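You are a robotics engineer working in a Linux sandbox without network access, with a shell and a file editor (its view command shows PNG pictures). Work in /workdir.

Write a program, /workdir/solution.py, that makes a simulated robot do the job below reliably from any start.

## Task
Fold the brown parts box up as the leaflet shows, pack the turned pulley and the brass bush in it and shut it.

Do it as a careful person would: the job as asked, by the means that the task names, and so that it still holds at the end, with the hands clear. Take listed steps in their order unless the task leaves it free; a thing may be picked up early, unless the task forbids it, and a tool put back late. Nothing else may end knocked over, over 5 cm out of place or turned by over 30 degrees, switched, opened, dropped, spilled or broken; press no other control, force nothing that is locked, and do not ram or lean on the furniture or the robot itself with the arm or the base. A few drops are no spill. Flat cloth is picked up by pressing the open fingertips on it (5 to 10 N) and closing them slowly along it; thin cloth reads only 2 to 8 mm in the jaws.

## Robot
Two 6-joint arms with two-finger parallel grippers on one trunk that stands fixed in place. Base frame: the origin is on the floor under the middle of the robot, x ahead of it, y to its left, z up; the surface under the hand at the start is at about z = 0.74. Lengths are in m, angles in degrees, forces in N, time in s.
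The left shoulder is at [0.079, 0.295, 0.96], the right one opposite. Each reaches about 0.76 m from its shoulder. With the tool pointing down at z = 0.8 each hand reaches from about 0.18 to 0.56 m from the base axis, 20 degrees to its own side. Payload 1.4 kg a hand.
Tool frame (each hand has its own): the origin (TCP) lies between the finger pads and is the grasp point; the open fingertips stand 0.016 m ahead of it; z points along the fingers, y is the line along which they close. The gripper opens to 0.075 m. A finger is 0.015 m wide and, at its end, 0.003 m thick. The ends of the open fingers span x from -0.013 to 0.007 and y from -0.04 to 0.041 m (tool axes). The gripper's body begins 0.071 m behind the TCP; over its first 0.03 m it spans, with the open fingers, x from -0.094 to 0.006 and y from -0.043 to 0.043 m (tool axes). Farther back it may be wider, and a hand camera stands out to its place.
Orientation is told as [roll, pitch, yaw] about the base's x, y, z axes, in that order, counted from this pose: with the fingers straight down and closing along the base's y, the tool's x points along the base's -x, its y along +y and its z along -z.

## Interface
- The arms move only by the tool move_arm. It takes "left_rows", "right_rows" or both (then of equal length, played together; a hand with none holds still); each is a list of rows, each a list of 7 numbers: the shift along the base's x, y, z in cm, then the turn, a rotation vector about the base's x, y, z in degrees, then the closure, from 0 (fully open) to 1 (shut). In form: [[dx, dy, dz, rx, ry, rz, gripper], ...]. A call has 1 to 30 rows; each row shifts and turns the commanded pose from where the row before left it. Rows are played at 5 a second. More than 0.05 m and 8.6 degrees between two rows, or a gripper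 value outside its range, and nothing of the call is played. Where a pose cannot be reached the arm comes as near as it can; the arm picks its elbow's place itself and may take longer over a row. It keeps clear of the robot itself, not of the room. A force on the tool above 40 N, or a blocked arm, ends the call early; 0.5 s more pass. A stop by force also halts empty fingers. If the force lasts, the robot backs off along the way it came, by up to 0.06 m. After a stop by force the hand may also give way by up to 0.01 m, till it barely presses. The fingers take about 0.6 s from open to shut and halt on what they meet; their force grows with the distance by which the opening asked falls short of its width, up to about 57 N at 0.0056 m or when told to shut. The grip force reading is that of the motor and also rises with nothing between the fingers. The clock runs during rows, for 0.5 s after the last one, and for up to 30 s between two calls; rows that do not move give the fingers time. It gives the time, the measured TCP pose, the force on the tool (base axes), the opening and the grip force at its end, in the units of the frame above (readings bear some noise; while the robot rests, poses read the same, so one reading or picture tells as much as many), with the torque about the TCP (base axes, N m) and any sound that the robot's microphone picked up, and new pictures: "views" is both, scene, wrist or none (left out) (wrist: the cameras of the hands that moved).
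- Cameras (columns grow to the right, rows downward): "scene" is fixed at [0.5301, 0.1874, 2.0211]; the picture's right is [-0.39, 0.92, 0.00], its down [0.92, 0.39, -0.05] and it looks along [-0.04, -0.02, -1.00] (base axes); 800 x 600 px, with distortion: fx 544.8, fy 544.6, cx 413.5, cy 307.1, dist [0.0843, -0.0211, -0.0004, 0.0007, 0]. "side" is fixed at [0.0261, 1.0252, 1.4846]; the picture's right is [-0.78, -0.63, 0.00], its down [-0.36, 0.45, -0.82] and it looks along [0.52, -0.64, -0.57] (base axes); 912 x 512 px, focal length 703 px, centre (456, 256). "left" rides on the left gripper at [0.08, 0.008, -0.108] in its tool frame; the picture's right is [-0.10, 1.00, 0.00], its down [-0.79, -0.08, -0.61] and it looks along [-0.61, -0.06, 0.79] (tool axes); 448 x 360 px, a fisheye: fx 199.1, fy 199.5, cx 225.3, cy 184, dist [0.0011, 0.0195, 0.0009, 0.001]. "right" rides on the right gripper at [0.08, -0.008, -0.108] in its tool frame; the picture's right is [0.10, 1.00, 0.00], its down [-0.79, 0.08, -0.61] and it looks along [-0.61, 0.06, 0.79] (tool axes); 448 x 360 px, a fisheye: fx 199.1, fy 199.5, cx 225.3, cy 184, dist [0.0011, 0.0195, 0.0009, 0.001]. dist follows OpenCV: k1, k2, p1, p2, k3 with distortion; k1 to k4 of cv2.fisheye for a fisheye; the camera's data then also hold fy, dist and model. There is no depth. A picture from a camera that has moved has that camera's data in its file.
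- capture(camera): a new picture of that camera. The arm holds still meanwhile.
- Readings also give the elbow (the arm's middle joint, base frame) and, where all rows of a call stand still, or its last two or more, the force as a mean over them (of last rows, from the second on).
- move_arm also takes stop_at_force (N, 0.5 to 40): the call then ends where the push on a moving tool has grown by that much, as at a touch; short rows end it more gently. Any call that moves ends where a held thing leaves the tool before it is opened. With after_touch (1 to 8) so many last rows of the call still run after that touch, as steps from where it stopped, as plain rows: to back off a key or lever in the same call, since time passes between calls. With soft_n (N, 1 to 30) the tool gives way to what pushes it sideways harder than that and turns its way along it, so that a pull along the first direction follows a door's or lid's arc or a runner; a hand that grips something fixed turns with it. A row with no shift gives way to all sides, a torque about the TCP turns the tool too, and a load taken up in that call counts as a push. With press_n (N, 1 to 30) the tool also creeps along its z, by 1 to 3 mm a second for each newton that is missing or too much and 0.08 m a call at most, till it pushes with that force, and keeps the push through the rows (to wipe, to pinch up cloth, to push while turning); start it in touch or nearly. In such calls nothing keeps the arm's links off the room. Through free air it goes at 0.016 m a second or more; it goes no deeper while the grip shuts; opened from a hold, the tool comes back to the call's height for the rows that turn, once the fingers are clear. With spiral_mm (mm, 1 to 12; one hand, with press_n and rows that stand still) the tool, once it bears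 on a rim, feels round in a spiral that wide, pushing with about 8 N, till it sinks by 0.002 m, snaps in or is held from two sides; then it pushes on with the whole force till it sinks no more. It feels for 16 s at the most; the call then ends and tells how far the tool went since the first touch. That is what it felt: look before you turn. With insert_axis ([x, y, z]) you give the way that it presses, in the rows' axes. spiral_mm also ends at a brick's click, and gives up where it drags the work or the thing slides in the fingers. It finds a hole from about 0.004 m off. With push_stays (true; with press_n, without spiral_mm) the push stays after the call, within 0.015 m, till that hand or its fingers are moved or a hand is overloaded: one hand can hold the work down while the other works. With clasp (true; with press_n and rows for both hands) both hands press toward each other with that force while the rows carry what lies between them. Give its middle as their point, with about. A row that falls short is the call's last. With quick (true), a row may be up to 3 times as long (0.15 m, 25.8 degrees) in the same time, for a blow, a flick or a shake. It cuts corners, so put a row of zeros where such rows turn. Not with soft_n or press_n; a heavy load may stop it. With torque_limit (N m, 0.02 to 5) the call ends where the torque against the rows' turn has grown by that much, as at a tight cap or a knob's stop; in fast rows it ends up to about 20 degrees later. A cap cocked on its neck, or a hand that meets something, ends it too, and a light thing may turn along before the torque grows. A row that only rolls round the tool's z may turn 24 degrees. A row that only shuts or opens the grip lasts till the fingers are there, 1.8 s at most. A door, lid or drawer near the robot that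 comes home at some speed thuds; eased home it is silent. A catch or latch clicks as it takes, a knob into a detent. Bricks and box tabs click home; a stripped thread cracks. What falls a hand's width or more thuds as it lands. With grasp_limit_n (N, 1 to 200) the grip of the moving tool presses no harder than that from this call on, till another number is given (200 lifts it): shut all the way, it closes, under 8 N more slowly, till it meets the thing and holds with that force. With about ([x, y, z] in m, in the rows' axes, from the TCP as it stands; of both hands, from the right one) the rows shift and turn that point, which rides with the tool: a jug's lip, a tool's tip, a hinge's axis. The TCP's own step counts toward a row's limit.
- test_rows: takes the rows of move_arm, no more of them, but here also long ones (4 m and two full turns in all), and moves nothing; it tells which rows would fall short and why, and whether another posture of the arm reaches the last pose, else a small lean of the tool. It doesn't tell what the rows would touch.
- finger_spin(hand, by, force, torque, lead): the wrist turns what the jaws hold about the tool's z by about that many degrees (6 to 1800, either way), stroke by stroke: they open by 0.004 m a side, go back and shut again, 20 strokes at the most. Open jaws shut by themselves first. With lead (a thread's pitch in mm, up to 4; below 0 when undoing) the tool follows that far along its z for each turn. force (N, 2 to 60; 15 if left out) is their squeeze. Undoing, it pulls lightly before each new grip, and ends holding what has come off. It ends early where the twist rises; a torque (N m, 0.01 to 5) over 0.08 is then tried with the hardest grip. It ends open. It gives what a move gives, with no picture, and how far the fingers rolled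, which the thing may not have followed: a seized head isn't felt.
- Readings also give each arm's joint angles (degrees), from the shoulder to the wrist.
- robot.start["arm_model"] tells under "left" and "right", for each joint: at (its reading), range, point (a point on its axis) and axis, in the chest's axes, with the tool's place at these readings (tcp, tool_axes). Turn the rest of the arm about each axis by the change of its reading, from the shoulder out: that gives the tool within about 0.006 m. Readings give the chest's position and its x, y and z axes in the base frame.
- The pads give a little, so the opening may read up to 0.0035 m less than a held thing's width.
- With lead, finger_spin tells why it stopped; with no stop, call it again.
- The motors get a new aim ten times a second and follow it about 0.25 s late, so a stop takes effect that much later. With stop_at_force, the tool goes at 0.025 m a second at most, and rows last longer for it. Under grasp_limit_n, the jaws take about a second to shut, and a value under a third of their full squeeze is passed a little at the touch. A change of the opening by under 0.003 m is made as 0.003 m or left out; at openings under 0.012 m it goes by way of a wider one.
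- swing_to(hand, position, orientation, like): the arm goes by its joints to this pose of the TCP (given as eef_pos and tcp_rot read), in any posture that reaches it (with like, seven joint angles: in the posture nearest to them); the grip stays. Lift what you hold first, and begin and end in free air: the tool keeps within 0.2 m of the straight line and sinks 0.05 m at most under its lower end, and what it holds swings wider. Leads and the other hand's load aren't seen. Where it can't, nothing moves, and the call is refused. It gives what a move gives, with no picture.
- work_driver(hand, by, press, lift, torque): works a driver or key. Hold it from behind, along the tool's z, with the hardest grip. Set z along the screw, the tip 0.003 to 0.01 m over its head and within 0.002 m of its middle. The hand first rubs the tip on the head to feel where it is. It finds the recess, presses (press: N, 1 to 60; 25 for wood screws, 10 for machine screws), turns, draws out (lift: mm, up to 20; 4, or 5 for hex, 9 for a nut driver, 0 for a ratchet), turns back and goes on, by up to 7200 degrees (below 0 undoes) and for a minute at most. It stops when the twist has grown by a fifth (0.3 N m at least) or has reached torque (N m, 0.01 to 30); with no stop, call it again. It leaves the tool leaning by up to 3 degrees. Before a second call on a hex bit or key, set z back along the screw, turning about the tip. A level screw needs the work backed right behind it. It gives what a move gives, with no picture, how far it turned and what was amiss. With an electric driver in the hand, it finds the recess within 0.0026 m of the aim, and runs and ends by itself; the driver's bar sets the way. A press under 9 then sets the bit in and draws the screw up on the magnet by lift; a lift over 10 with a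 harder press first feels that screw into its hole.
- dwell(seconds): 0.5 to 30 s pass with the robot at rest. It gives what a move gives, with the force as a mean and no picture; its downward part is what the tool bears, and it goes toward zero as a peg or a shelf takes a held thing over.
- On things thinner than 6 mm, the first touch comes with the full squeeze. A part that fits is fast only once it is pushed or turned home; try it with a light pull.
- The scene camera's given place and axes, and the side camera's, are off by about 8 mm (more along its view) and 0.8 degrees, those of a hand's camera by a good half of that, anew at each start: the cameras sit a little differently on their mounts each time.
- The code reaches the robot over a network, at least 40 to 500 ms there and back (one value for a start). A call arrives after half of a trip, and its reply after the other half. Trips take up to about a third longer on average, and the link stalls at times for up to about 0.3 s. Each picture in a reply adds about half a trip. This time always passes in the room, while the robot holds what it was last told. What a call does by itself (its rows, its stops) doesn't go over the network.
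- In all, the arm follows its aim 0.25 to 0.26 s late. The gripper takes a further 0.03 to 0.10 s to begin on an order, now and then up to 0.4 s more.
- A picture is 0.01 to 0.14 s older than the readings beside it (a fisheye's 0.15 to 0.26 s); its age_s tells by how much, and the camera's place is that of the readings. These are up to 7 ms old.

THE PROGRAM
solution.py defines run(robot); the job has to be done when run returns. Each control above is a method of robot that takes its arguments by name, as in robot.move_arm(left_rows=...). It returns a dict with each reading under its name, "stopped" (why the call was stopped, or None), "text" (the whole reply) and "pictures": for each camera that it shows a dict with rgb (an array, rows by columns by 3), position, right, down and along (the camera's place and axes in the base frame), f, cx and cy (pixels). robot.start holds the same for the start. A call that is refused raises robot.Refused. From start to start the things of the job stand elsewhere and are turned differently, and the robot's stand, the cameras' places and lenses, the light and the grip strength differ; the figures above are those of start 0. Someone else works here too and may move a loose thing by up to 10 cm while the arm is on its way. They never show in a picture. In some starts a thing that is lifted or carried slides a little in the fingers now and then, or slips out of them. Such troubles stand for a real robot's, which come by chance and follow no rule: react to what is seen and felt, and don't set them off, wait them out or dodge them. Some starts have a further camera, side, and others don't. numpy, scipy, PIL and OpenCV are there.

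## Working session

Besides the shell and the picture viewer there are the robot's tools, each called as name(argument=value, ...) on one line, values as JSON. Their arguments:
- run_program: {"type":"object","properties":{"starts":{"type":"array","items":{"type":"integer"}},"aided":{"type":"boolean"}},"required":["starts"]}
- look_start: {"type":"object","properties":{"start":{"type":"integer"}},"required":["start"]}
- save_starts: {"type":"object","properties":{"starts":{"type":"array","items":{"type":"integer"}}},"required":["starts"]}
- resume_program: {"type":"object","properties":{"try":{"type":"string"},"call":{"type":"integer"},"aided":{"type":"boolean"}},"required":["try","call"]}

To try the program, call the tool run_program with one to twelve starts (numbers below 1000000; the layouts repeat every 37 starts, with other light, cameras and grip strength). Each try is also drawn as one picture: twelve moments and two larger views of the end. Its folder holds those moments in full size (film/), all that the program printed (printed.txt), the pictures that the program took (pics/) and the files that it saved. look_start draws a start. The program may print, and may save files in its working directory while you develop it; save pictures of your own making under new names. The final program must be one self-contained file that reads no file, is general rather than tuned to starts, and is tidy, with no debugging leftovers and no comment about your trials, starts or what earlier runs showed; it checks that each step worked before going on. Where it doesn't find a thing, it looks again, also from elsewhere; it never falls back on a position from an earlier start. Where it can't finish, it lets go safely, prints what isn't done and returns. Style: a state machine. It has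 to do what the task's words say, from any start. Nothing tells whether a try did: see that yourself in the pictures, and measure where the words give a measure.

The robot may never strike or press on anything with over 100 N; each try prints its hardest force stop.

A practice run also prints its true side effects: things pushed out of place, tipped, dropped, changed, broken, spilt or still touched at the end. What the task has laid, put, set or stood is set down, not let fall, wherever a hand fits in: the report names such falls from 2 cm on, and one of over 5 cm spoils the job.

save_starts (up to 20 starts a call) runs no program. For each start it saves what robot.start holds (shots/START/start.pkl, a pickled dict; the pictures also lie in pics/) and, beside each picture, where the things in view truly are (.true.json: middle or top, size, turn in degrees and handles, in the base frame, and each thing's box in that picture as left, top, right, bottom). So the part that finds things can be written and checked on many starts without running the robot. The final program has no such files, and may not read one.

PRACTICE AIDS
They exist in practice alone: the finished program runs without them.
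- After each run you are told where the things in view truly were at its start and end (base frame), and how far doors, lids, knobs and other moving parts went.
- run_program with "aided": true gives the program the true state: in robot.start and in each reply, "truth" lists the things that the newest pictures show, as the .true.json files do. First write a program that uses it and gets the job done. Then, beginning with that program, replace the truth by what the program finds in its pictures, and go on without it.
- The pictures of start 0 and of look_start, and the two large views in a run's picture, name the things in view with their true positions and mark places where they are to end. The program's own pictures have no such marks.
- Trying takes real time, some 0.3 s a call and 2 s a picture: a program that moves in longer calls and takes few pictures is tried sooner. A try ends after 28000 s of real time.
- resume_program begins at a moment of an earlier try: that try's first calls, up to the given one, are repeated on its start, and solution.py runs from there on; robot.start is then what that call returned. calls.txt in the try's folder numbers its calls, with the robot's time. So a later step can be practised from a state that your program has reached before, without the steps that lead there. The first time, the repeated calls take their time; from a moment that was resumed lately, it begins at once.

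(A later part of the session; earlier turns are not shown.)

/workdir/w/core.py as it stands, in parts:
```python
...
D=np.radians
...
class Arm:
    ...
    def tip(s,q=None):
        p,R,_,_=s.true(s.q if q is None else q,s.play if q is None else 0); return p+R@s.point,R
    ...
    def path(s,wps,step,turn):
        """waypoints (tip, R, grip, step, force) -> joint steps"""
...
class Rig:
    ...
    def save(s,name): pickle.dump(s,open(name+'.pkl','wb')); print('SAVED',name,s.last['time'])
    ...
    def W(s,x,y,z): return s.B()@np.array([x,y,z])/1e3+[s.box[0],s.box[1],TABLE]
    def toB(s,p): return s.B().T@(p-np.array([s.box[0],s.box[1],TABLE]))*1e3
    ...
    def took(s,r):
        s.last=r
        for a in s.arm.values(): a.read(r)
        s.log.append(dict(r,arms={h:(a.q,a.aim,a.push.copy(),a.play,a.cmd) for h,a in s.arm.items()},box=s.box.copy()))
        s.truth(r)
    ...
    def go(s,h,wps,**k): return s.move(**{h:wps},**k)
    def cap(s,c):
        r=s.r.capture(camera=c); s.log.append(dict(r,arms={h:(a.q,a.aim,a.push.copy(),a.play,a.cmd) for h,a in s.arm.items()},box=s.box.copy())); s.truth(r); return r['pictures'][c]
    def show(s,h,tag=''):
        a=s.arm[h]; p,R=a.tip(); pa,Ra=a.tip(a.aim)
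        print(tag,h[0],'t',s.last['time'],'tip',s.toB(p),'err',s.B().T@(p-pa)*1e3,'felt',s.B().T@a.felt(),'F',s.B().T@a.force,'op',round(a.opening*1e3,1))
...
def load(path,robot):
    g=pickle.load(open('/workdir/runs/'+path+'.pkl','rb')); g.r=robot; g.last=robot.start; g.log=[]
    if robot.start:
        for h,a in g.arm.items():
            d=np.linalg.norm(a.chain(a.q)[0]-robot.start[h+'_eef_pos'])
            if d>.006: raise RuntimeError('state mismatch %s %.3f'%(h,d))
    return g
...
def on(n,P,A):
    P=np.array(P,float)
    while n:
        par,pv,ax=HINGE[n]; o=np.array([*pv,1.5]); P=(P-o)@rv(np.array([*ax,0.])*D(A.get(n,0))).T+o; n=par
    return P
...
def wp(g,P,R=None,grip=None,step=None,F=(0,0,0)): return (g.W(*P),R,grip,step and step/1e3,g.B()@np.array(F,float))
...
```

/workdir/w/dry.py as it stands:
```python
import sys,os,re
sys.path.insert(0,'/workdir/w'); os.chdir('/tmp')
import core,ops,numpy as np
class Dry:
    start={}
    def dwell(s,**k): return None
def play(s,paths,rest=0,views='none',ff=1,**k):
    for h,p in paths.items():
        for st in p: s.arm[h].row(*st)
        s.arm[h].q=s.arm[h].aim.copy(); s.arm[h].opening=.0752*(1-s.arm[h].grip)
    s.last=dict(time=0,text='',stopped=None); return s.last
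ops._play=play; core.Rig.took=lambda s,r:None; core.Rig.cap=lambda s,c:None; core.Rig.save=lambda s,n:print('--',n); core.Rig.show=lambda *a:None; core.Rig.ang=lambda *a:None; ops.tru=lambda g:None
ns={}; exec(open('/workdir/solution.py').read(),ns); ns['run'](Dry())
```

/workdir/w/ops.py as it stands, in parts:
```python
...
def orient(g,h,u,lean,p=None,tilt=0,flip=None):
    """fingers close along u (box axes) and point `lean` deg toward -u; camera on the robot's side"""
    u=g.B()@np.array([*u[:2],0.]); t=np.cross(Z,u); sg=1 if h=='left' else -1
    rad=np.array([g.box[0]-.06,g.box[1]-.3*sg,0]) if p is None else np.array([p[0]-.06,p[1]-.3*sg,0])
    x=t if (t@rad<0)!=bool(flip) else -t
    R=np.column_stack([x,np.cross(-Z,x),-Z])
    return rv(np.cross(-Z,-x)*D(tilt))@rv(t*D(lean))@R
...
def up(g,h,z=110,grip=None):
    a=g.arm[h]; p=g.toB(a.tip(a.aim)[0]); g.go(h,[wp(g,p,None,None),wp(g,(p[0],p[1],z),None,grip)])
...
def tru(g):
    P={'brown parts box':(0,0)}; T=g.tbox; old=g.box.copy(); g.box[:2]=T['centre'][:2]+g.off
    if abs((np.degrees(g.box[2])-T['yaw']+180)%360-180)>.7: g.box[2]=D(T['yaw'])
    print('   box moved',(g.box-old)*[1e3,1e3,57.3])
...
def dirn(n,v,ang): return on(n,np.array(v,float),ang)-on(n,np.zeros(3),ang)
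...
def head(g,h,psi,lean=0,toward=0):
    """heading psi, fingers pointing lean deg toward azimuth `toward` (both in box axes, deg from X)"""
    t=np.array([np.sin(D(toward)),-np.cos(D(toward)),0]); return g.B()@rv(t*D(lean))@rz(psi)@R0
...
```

resume_program(try="051_start10", call=380, aided=true)

```text
start 10: the program ran to its end; ended at 1036 s after 17 calls; force stops 0; side effects: pk box flap is still touched; picture: runs/053_start10/film.png
truly, at the start (base frame, m): brown parts box middle [0.341, 0.069, 0.741], turned -101.0 degrees; turned pulley middle [0.417, -0.137, 0.748], turned 157.0 degrees; brown parts box inside top [0.343, 0.068, 0.743], turned -101.0 degrees; brass bush middle [0.46, -0.23, 0.749], turned 157.0 degrees; brown parts box right back ear middle [0.405, -0.066, 0.741], turned to 0.0 degrees (shut 90.0, open 0.0); brown parts box right side middle [0.319, -0.05, 0.741], turned to -0.0 degrees (shut 90.0, open 0.0); brown parts box front wall middle [0.252, 0.085, 0.741], turned to -0.0 degrees (shut 90.0, open 0.0); brown parts box left side middle [0.364, 0.187, 0.741], turned to -0.0 degrees (shut 90.0, open 0.0); brown parts box wall top middle [0.22, 0.091, 0.741], turned to -0.0 degrees (shut 90.0, open 0.0); brown parts box left front ear middle [0.277, 0.203, 0.741], turned to -0.0 degrees (shut 90.0, open 0.0); brown parts box right lid wing middle [0.498, -0.07, 0.741], turned to 0.0 degrees (shut 90.0, open 0.0); brown parts box right front ear middle [0.233, -0.034, 0.741], turned to -0.0 degrees (shut 90.0, open 0.0); brown parts box back wall middle [0.431, 0.052, 0.741], turned to -0.0 degrees (shut 90.0, open 0.0); brown parts box inner wall middle [0.189, 0.097, 0.741], turned to -0.0 degrees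 (shut 90.0, open 0.0); brown parts box left back ear middle [0.45, 0.171, 0.741], turned to 0.0 degrees (shut 90.0, open 0.0); brown parts box lid middle [0.515, 0.036, 0.741], turned to -0.0 degrees (shut 90.0, open 0.0)
truly, at the end (base frame, m): brown parts box middle [0.335, -0.157, 0.741], turned -2.0 degrees; turned pulley middle [0.348, -0.365, 0.748], turned 149.0 degrees; brown parts box inside top [0.335, -0.155, 0.743], turned -2.0 degrees; brass bush middle [0.448, -0.37, 0.749], turned 133.0 degrees; brown parts box lid flap middle [0.338, -0.055, 0.912], turned to 59.2 degrees (shut 90.0, open 0.0); brown parts box lid middle [0.339, -0.047, 0.841], turned to 30.6 degrees (shut 90.0, open 0.0); brown parts box right lid wing middle [0.422, -0.069, 0.847], turned to 99.2 degrees (shut 90.0, open 0.0); brown parts box left lid wing middle [0.251, -0.064, 0.847], turned to 90.8 degrees (shut 90.0, open 0.0); brown parts box right back ear middle [0.399, -0.099, 0.771], turned to 86.9 degrees (shut 90.0, open 0.0); brown parts box wall top middle [0.333, -0.216, 0.8], turned to 81.6 degrees (shut 90.0, open 0.0); brown parts box back wall middle [0.338, -0.076, 0.763], turned to 48.7 degrees (shut 90.0, open 0.0); brown parts box left back ear middle [0.274, -0.095, 0.771], turned to 86.1 degrees (shut 90.0, open 0.0); brown parts box right side middle [0.427, -0.16, 0.771], turned to 89.7 degrees (shut 90.0, open 0.0); brown parts box inner wall middle [0.333, -0.212, 0.772], turned to 97.6 degrees (shut 90.0, open 0.0); brown parts box front wall middle [0.333, -0.219, 0.771], turned to 89.6 degrees (shut 90.0, open 0.0); brown parts box left side middle [0.243, -0.154, 0.771], turned to 88.9 degrees (shut 90.0, open 0.0)
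truly, parts that move: brown parts box right back ear turns from 90 (shut) to 0 (open) degrees: 0 at the start, 0 to 90 on the way, 86.9 at the end; brown parts box right side turns from 90 (shut) to 0 (open) degrees: -0 at the start, -0 to 89.7 on the way, 89.7 at the end; brown parts box front wall turns from 90 (shut) to 0 (open) degrees: -0 at the start, -0 to 90.3 on the way, 89.6 at the end; brown parts box left side turns from 90 (shut) to 0 (open) degrees: -0 at the start, -0 to 88.9 on the way, 88.9 at the end; brown parts box wall top turns from 90 (shut) to 0 (open) degrees: -0 at the start, -0 to 81.6 on the way, 81.6 at the end; brown parts box left front ear turns from 90 (shut) to 0 (open) degrees: -0 at the start, -0 to -0 on the way, -0 at the end; brown parts box right lid wing turns from 90 (shut) to 0 (open) degrees: 0 at the start, 0 to 99.3 on the way, 99.2 at the end; brown parts box right front ear turns from 90 (shut) to 0 (open) degrees: -0 at the start, -0 to -0 on the way, -0 at the end
```

```bash
cd /workdir; w/oo | cut -c1-160 | grep -v '\^\^' | sed 's/lbe:[89]., //; s/rbe:[89]., //'
```

```text
== runs/053_start10
 box moved [ 1. -6. 0.]
 [0.355, -0.076] -2.0 0 {bw:90, llw:91, l:54, lf:55, rlw:99, }
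 box moved [ 1. -7. -1.]
 r t 983.2 tip [ -3.1 -59.8 109.8] err [-3.1 -2.3 -1.8] felt [-0.1 0.7 -0.9] op 0.0
 [0.356, -0.076] -1.0 0 {bw:90, llw:91, l:55, lf:65, rlw:99, }
left off [0.356, -0.076] -1.0 0 {bw:90, llw:91, l:55, lf:67, rlw:99, }
 l t 988.6 tip [-4.2 70.1 -1.6] err [-4.2 4.1 -1.6] felt [ 0.1 -0.4 -14.2] op 0.0
 [0.356, -0.076] -1.0 0 {bw:90, llw:91, l:55, lf:67, rlw:99, }
SAVED stop 988.6
(55, 85, 3) r t 989.9 tip [ -2.5 -51.3 104. ] err [-2.5 0.8 0.2] felt [ 0.4 0.9 -0.3] op 0.0
 [0.356, -0.072] -1.0 0 {bw:90, llw:91, l:56, lf:77, rlw:99, }
(55, 114, 4) r t 991.3 tip [ -3.2 -35.3 97.9] err [-3.2 3.1 2.6] felt [0.5 1.8 0.7] op 0.0
 [0.355, -0.072] -2.0 0 {bw:89, llw:91, l:50, lf:108, rlw:99, }
(63, 113, 4) r t 992.6 tip [ -0.7 -33.7 85.3] err [-0.7 9.3 4.3] felt [-0.2 -0.5 2.2] op 0.0
 [0.345, -0.12] -8.0 0 {bw:53, llw:91, l:31, lf:59, rlw:99, }
(72, 107, 4) r t 993.9 tip [ -1.8 -36.4 70.7] err [-1.8 12. 6.2] felt [ 0.3 -0.4 1.4] op 0.0
 [0.345, -0.12] -8.0 0 {bw:53, llw:91, l:31, lf:59, rlw:99, }
out [0.345, -0.12] -8.0 0 {bw:53, llw:91, l:31, lf:59, rlw:99, }
SAVED tucked 995.5
 r t 1002.3 tip [ -8.8 -49.3 38.7] err [ -8.8 -15.8 -23.9] felt [ 0. -1.1 -0.3] op 0.0
 [0.345, -0.12] -8.0 0 {bw:48, llw:91, l:30, lf:59, rlw:99, }
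 [0.345, -0.12] -8.0 0 {bw:48, llw:91, l:30, lf:59, rlw:99, }
 [0.345, -0.12] -8.0 0 {bw:48, llw:91, l:30, lf:59, rlw:99, }
 [0.345, -0.12] -8.0 0 {bw:48, llw:91, l:30, lf:59, rlw:99, }
SAVED shut 1033.5
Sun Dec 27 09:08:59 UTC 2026
stop:call 385 988.6 s move_arm
tucked:call 390 995.5 s move_arm
shut:call 395 1033.5 s dwell
```

```bash
cd /workdir; cat > solution.py <<'E'
import sys,os
sys.path.insert(0,'/workdir/w')
from ops import *
def run(robot):
    g=load('051_start10/half',robot); h='left'; o='right'; a=g.arm[h]; u=np.array([0,1.,0]); lean=38
    R=orient(g,h,u,lean,g.W(0,100,0)); Ro=head(g,o,0,38,90)
    def at(b,l,F,s=92):
        ang=dict(bw=b,l=l); d=dirn('l',u,ang); return wp(g,on('l',(0,119.6+s,-2),ang),R,1,14,dirn('l',Z,ang)*F)
    g.go(o,[wp(g,(0,-57,61),Ro,1),wp(g,(0,-62,66),Ro,1),wp(g,(0,-160,70),Ro,1)]); tru(g)
    g.go(h,[at(90,l,1.5) for l in (58,60)],rest=1); g.ang(); tru(g)
    def jaws(Pf,lean,w,F=(0,0,0)): return wp(g,Pf+np.array([0,np.cos(D(lean)),np.sin(D(lean))])*w/2,head(g,o,0,lean,90),1-w/75.2,14,F)
    def front(l,lf,gap=0): return on('lf',(0,232.5+32,-gap),dict(bw=89,l=l,lf=lf))
    def rear(l,s=35): return on('l',(0,232.5-s,0),dict(bw=89,l=l))
    def both(l,lf,F):
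        Pf,Pr=front(l,lf),rear(l); c=Pr-Pf; return jaws(Pf,np.degrees(np.arctan2(c[2],c[1])),np.linalg.norm(c),F)
    g.go(o,[jaws(np.array([0,-140,130]),38,58),jaws(front(55,55,20),38,58),jaws(front(55,55),38,58),jaws(front(55,68),38,58,(0,.3,-1))],rest=1); g.show(o); g.ang()
    p=g.toB(a.tip(a.aim)[0]); g.go(h,[wp(g,p+(0,15,15),R,1),wp(g,(0,100,125),R,1)]); g.ang('left off')
    R=head(g,h,0,20,-90); g.go(h,[wp(g,(0,100,70),R,1),wp(g,(0,85,6),R,1,20),wp(g,(0,62,3),R,1,8),wp(g,(0,62,0),R,1,5),wp(g,(0,62,0),R,1,5,(0,0,-15))],rest=1); g.show(h); g.ang(); g.save('stop')
    for part in ([(55,70,1),(55,78,1),(55,86,1.5)],[(55,95,2),(55,105,2),(55,116,2.5)],[(59,116,2.5),(63,116,2.5)],[(66,114,2.5),(69,111,2.5)]):
        g.go(o,[both(l,lf,(0,F,-1.5)) for l,lf,F in part],rest=1); g.show(o,str(part[-1])); g.ang()
    def press(l,lean,w,F): return jaws(rear(l)-np.array([0,np.cos(D(lean)),np.sin(D(lean))])*w,lean,w,(0,0,-F))
    g.go(o,[press(69,20,45,2),press(70,12,55,2),press(72,8,62,2)],rest=1); g.show(o); g.ang('open'); g.save('tucked')
    g.go(o,[press(78,8,62,3),press(84,8,62,4),press(90,8,62,5),press(90,8,62,10)],rest=2); g.show(o); g.ang()
    g.go(h,[wp(g,(0,62,2),R,1),wp(g,(0,130,60),R,1)])
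    g.took(g.r.dwell(seconds=8)); g.ang(); up(g,o,150); g.ang(); g.took(g.r.dwell(seconds=20)); g.ang(); g.save('shut')
    g.go(o,[wp(g,(30,-60,200),head(g,o,0,0),0)],rest=3); g.cap('right')
E
python w/dry.py 2>&1 | tail -20
```

```text
!! clearance [ 9.3 98. ]
-- stop
!! clearance [11.4 91.6]
-- tucked
-- shut
```

resume_program(try="051_start10", call=380, aided=true)

```text
start 10: the program ran to its end; ended at 1036 s after 17 calls; force stops 0; side effects: none; picture: runs/054_start10/film.png
truly, at the start (base frame, m): brown parts box middle [0.341, 0.069, 0.741], turned -101.0 degrees; turned pulley middle [0.417, -0.137, 0.748], turned 157.0 degrees; brown parts box inside top [0.343, 0.068, 0.743], turned -101.0 degrees; brass bush middle [0.46, -0.23, 0.749], turned 157.0 degrees; brown parts box right back ear middle [0.405, -0.066, 0.741], turned to 0.0 degrees (shut 90.0, open 0.0); brown parts box right side middle [0.319, -0.05, 0.741], turned to -0.0 degrees (shut 90.0, open 0.0); brown parts box front wall middle [0.252, 0.085, 0.741], turned to -0.0 degrees (shut 90.0, open 0.0); brown parts box left side middle [0.364, 0.187, 0.741], turned to -0.0 degrees (shut 90.0, open 0.0); brown parts box wall top middle [0.22, 0.091, 0.741], turned to -0.0 degrees (shut 90.0, open 0.0); brown parts box left front ear middle [0.277, 0.203, 0.741], turned to -0.0 degrees (shut 90.0, open 0.0); brown parts box right lid wing middle [0.498, -0.07, 0.741], turned to 0.0 degrees (shut 90.0, open 0.0); brown parts box right front ear middle [0.233, -0.034, 0.741], turned to -0.0 degrees (shut 90.0, open 0.0); brown parts box back wall middle [0.431, 0.052, 0.741], turned to -0.0 degrees (shut 90.0, open 0.0); brown parts box inner wall middle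 [0.189, 0.097, 0.741], turned to -0.0 degrees (shut 90.0, open 0.0); brown parts box left back ear middle [0.45, 0.171, 0.741], turned to 0.0 degrees (shut 90.0, open 0.0); brown parts box lid middle [0.515, 0.036, 0.741], turned to -0.0 degrees (shut 90.0, open 0.0)
truly, at the end (base frame, m): brown parts box middle [0.354, -0.079, 0.741], turned -2.0 degrees; turned pulley middle [0.348, -0.365, 0.748], turned 149.0 degrees; brown parts box inside top [0.354, -0.077, 0.743], turned -2.0 degrees; brass bush middle [0.448, -0.37, 0.749], turned 133.0 degrees; brown parts box lid middle [0.358, 0.008, 0.842], turned to 50.9 degrees (shut 90.0, open 0.0); brown parts box back wall middle [0.357, 0.001, 0.764], turned to 50.4 degrees (shut 90.0, open 0.0); brown parts box left back ear middle [0.294, -0.017, 0.771], turned to 86.5 degrees (shut 90.0, open 0.0); brown parts box right back ear middle [0.419, -0.022, 0.771], turned to 87.0 degrees (shut 90.0, open 0.0); brown parts box left lid wing middle [0.27, -0.009, 0.84], turned to 90.8 degrees (shut 90.0, open 0.0); brown parts box right lid wing middle [0.44, -0.016, 0.84], turned to 99.2 degrees (shut 90.0, open 0.0); brown parts box lid flap middle [0.356, -0.025, 0.908], turned to 51.3 degrees (shut 90.0, open 0.0); brown parts box wall top middle [0.352, -0.138, 0.8], turned to 82.0 degrees (shut 90.0, open 0.0); brown parts box left side middle [0.262, -0.075, 0.771], turned to 89.1 degrees (shut 90.0, open 0.0); brown parts box right side middle [0.446, -0.083, 0.771], turned to 89.7 degrees (shut 90.0, open 0.0); brown parts box inner wall middle [0.352, -0.134, 0.772], turned to 97.2 degrees (shut 90.0, open 0.0); brown parts box front wall middle [0.352, -0.141, 0.771], turned to 89.6 degrees (shut 90.0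, open 0.0)
truly, parts that move: brown parts box right back ear turns from 90 (shut) to 0 (open) degrees: 0 at the start, 0 to 90 on the way, 87 at the end; brown parts box right side turns from 90 (shut) to 0 (open) degrees: -0 at the start, -0 to 89.7 on the way, 89.7 at the end; brown parts box front wall turns from 90 (shut) to 0 (open) degrees: -0 at the start, -0 to 90.4 on the way, 89.6 at the end; brown parts box left side turns from 90 (shut) to 0 (open) degrees: -0 at the start, -0 to 89.1 on the way, 89.1 at the end; brown parts box wall top turns from 90 (shut) to 0 (open) degrees: -0 at the start, -0 to 82 on the way, 82 at the end; brown parts box left front ear turns from 90 (shut) to 0 (open) degrees: -0 at the start, -0 to -0 on the way, -0 at the end; brown parts box right lid wing turns from 90 (shut) to 0 (open) degrees: 0 at the start, 0 to 99.3 on the way, 99.2 at the end; brown parts box right front ear turns from 90 (shut) to 0 (open) degrees: -0 at the start, -0 to -0 on the way, -0 at the end
```

```bash
cd /workdir; w/oo | cut -c1-160 | grep -v '\^\^' | sed 's/lbe:[89]., //; s/rbe:[89]., //'
```

```text
== runs/054_start10
 box moved [ 1. -5. -1.]
 [0.355, -0.075] -2.0 0 {bw:90, llw:91, l:54, lf:55, rlw:99, }
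 box moved [ 1. -7. 0.]
 r t 983.8 tip [ -2.8 -37.5 127. ] err [-2.8 -3.6 -1.2] felt [ 0.1 0.9 -0.9] op 58.0
 [0.355, -0.075] -2.0 0 {bw:90, llw:91, l:55, lf:65, rlw:99, }
left off [0.355, -0.075] -2.0 0 {bw:90, llw:91, l:55, lf:67, rlw:99, }
 l t 989.4 tip [-3.6 67.5 -1.6] err [-3.6 5.5 -1.6] felt [ 0.2 -0.3 -14.1] op 0.0
 [0.355, -0.075] -2.0 0 {bw:90, llw:91, l:55, lf:67, rlw:99, }
SAVED stop 989.4
!! clearance [11.1 95.4]
(55, 86, 1.5) r t 991.9 tip [ 0. -25.7 105.2] err [ 0. -0.6 0.7] felt [ 0.3 1.7 -0.7] op 50.7
 [0.356, -0.073] -2.0 0 {bw:89, llw:91, l:57, lf:79, rlw:99, }
(55, 116, 2.5) r t 993.4 tip [ -4.7 -24. 98.1] err [-4.8 -6.3 -2.5] felt [0.6 3.5 0. ] op 37.5
 [0.355, -0.073] -3.0 0 {bw:88, llw:91, l:64, lf:91, rlw:99, }
(63, 116, 2.5) r t 994.6 tip [ -4.9 -28.1 92. ] err [-4.9 -5.4 2.9] felt [ 0.8 4.2 -2. ] op 37.5
 [0.355, -0.073] -3.0 0 {bw:88, llw:91, l:67, lf:91, rlw:99, }
(69, 111, 2.5) r t 996.5 tip [ -4.1 -28.7 89.2] err [-4.1 -2. 9.1] felt [ 0.9 5.5 -6.1] op 40.3
 [0.355, -0.073] -3.0 0 {bw:88, llw:91, l:66, lf:94, rlw:99, }
 r t 998.3 tip [ 1.6 -39.3 82.6] err [1.6 2.1 0.6] felt [-0.1 -0.7 -1. ] op 62.2
open [0.355, -0.074] -3.0 0 {bw:90, llw:91, l:69, lf:61, rlw:99, }
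SAVED tucked 998.3
 r t 1000.4 tip [ 0.5 -44.3 60.4] err [0.5 1.8 2.3] felt [ -0.1 0.1 -10.3] op 61.9
 [0.355, -0.074] -3.0 0 {bw:90, llw:91, l:86, lf:30, rlw:99, }
 [0.356, -0.074] -3.0 0 {bw:90, llw:91, l:86, lf:30, rlw:99, }
 [0.355, -0.079] -2.0 0 {bw:69, llw:91, l:54, lf:49, rlw:99, }
 [0.354, -0.079] -2.0 0 {bw:67, llw:91, l:54, lf:50, rlw:99, }
SAVED shut 1033.9
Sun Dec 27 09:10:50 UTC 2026
stop:call 385 989.4 s move_arm
tucked:call 390 998.3 s move_arm
shut:call 395 1033.9 s dwell
```

```bash
cd /workdir; ls; ls w; cat solution.py
```

```text
pics
runs
shots
solution.py
start0
w
__pycache__
blank0.png
cal10.pkl
cam.py
collfit.py
core.py
dry.py
fit.py
geo.py
leaf0.png
lib.py
m.png
o
oo
ops.py
rect.py
scenes0.png
scenes1.png
scenes2.png
scenes3.png
t1.py
t2.py
t3.py
t4.py
t5.py
t6.py
top.py
top0.png
top1.png
import sys,os
sys.path.insert(0,'/workdir/w')
from ops import *
def run(robot):
    g=load('051_start10/half',robot); h='left'; o='right'; a=g.arm[h]; u=np.array([0,1.,0]); lean=38
    R=orient(g,h,u,lean,g.W(0,100,0)); Ro=head(g,o,0,38,90)
    def at(b,l,F,s=92):
        ang=dict(bw=b,l=l); d=dirn('l',u,ang); return wp(g,on('l',(0,119.6+s,-2),ang),R,1,14,dirn('l',Z,ang)*F)
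    g.go(o,[wp(g,(0,-57,61),Ro,1),wp(g,(0,-62,66),Ro,1),wp(g,(0,-160,70),Ro,1)]); tru(g)
    g.go(h,[at(90,l,1.5) for l in (58,60)],rest=1); g.ang(); tru(g)
    def jaws(Pf,lean,w,F=(0,0,0)): return wp(g,Pf+np.array([0,np.cos(D(lean)),np.sin(D(lean))])*w/2,head(g,o,0,lean,90),1-w/75.2,14,F)
    def front(l,lf,gap=0): return on('lf',(0,232.5+32,-gap),dict(bw=89,l=l,lf=lf))
    def rear(l,s=35): return on('l',(0,232.5-s,0),dict(bw=89,l=l))
    def both(l,lf,F):
        Pf,Pr=front(l,lf),rear(l); c=Pr-Pf; return jaws(Pf,np.degrees(np.arctan2(c[2],c[1])),np.linalg.norm(c),F)
    g.go(o,[jaws(np.array([0,-140,130]),38,58),jaws(front(55,55,20),38,58),jaws(front(55,55),38,58),jaws(front(55,68),38,58,(0,.3,-1))],rest=1); g.show(o); g.ang()
    p=g.toB(a.tip(a.aim)[0]); g.go(h,[wp(g,p+(0,15,15),R,1),wp(g,(0,100,125),R,1)]); g.ang('left off')
    R=head(g,h,0,20,-90); g.go(h,[wp(g,(0,100,70),R,1),wp(g,(0,85,6),R,1,20),wp(g,(0,62,3),R,1,8),wp(g,(0,62,0),R,1,5),wp(g,(0,62,0),R,1,5,(0,0,-15))],rest=1); g.show(h); g.ang(); g.save('stop')
    for part in ([(55,70,1),(55,78,1),(55,86,1.5)],[(55,95,2),(55,105,2),(55,116,2.5)],[(59,116,2.5),(63,116,2.5)],[(66,114,2.5),(69,111,2.5)]):
        g.go(o,[both(l,lf,(0,F,-1.5)) for l,lf,F in part],rest=1); g.show(o,str(part[-1])); g.ang()
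    def press(l,lean,w,F): return jaws(rear(l)-np.array([0,np.cos(D(lean)),np.sin(D(lean))])*w,lean,w,(0,0,-F))
    g.go(o,[press(69,20,45,2),press(70,12,55,2),press(72,8,62,2)],rest=1); g.show(o); g.ang('open'); g.save('tucked')
    g.go(o,[press(78,8,62,3),press(84,8,62,4),press(90,8,62,5),press(90,8,62,10)],rest=2); g.show(o); g.ang()
    g.go(h,[wp(g,(0,62,2),R,1),wp(g,(0,130,60),R,1)])
    g.took(g.r.dwell(seconds=8)); g.ang(); up(g,o,150); g.ang(); g.took(g.r.dwell(seconds=20)); g.ang(); g.save('shut')
    g.go(o,[wp(g,(30,-60,200),head(g,o,0,0),0)],rest=3); g.cap('right')
```

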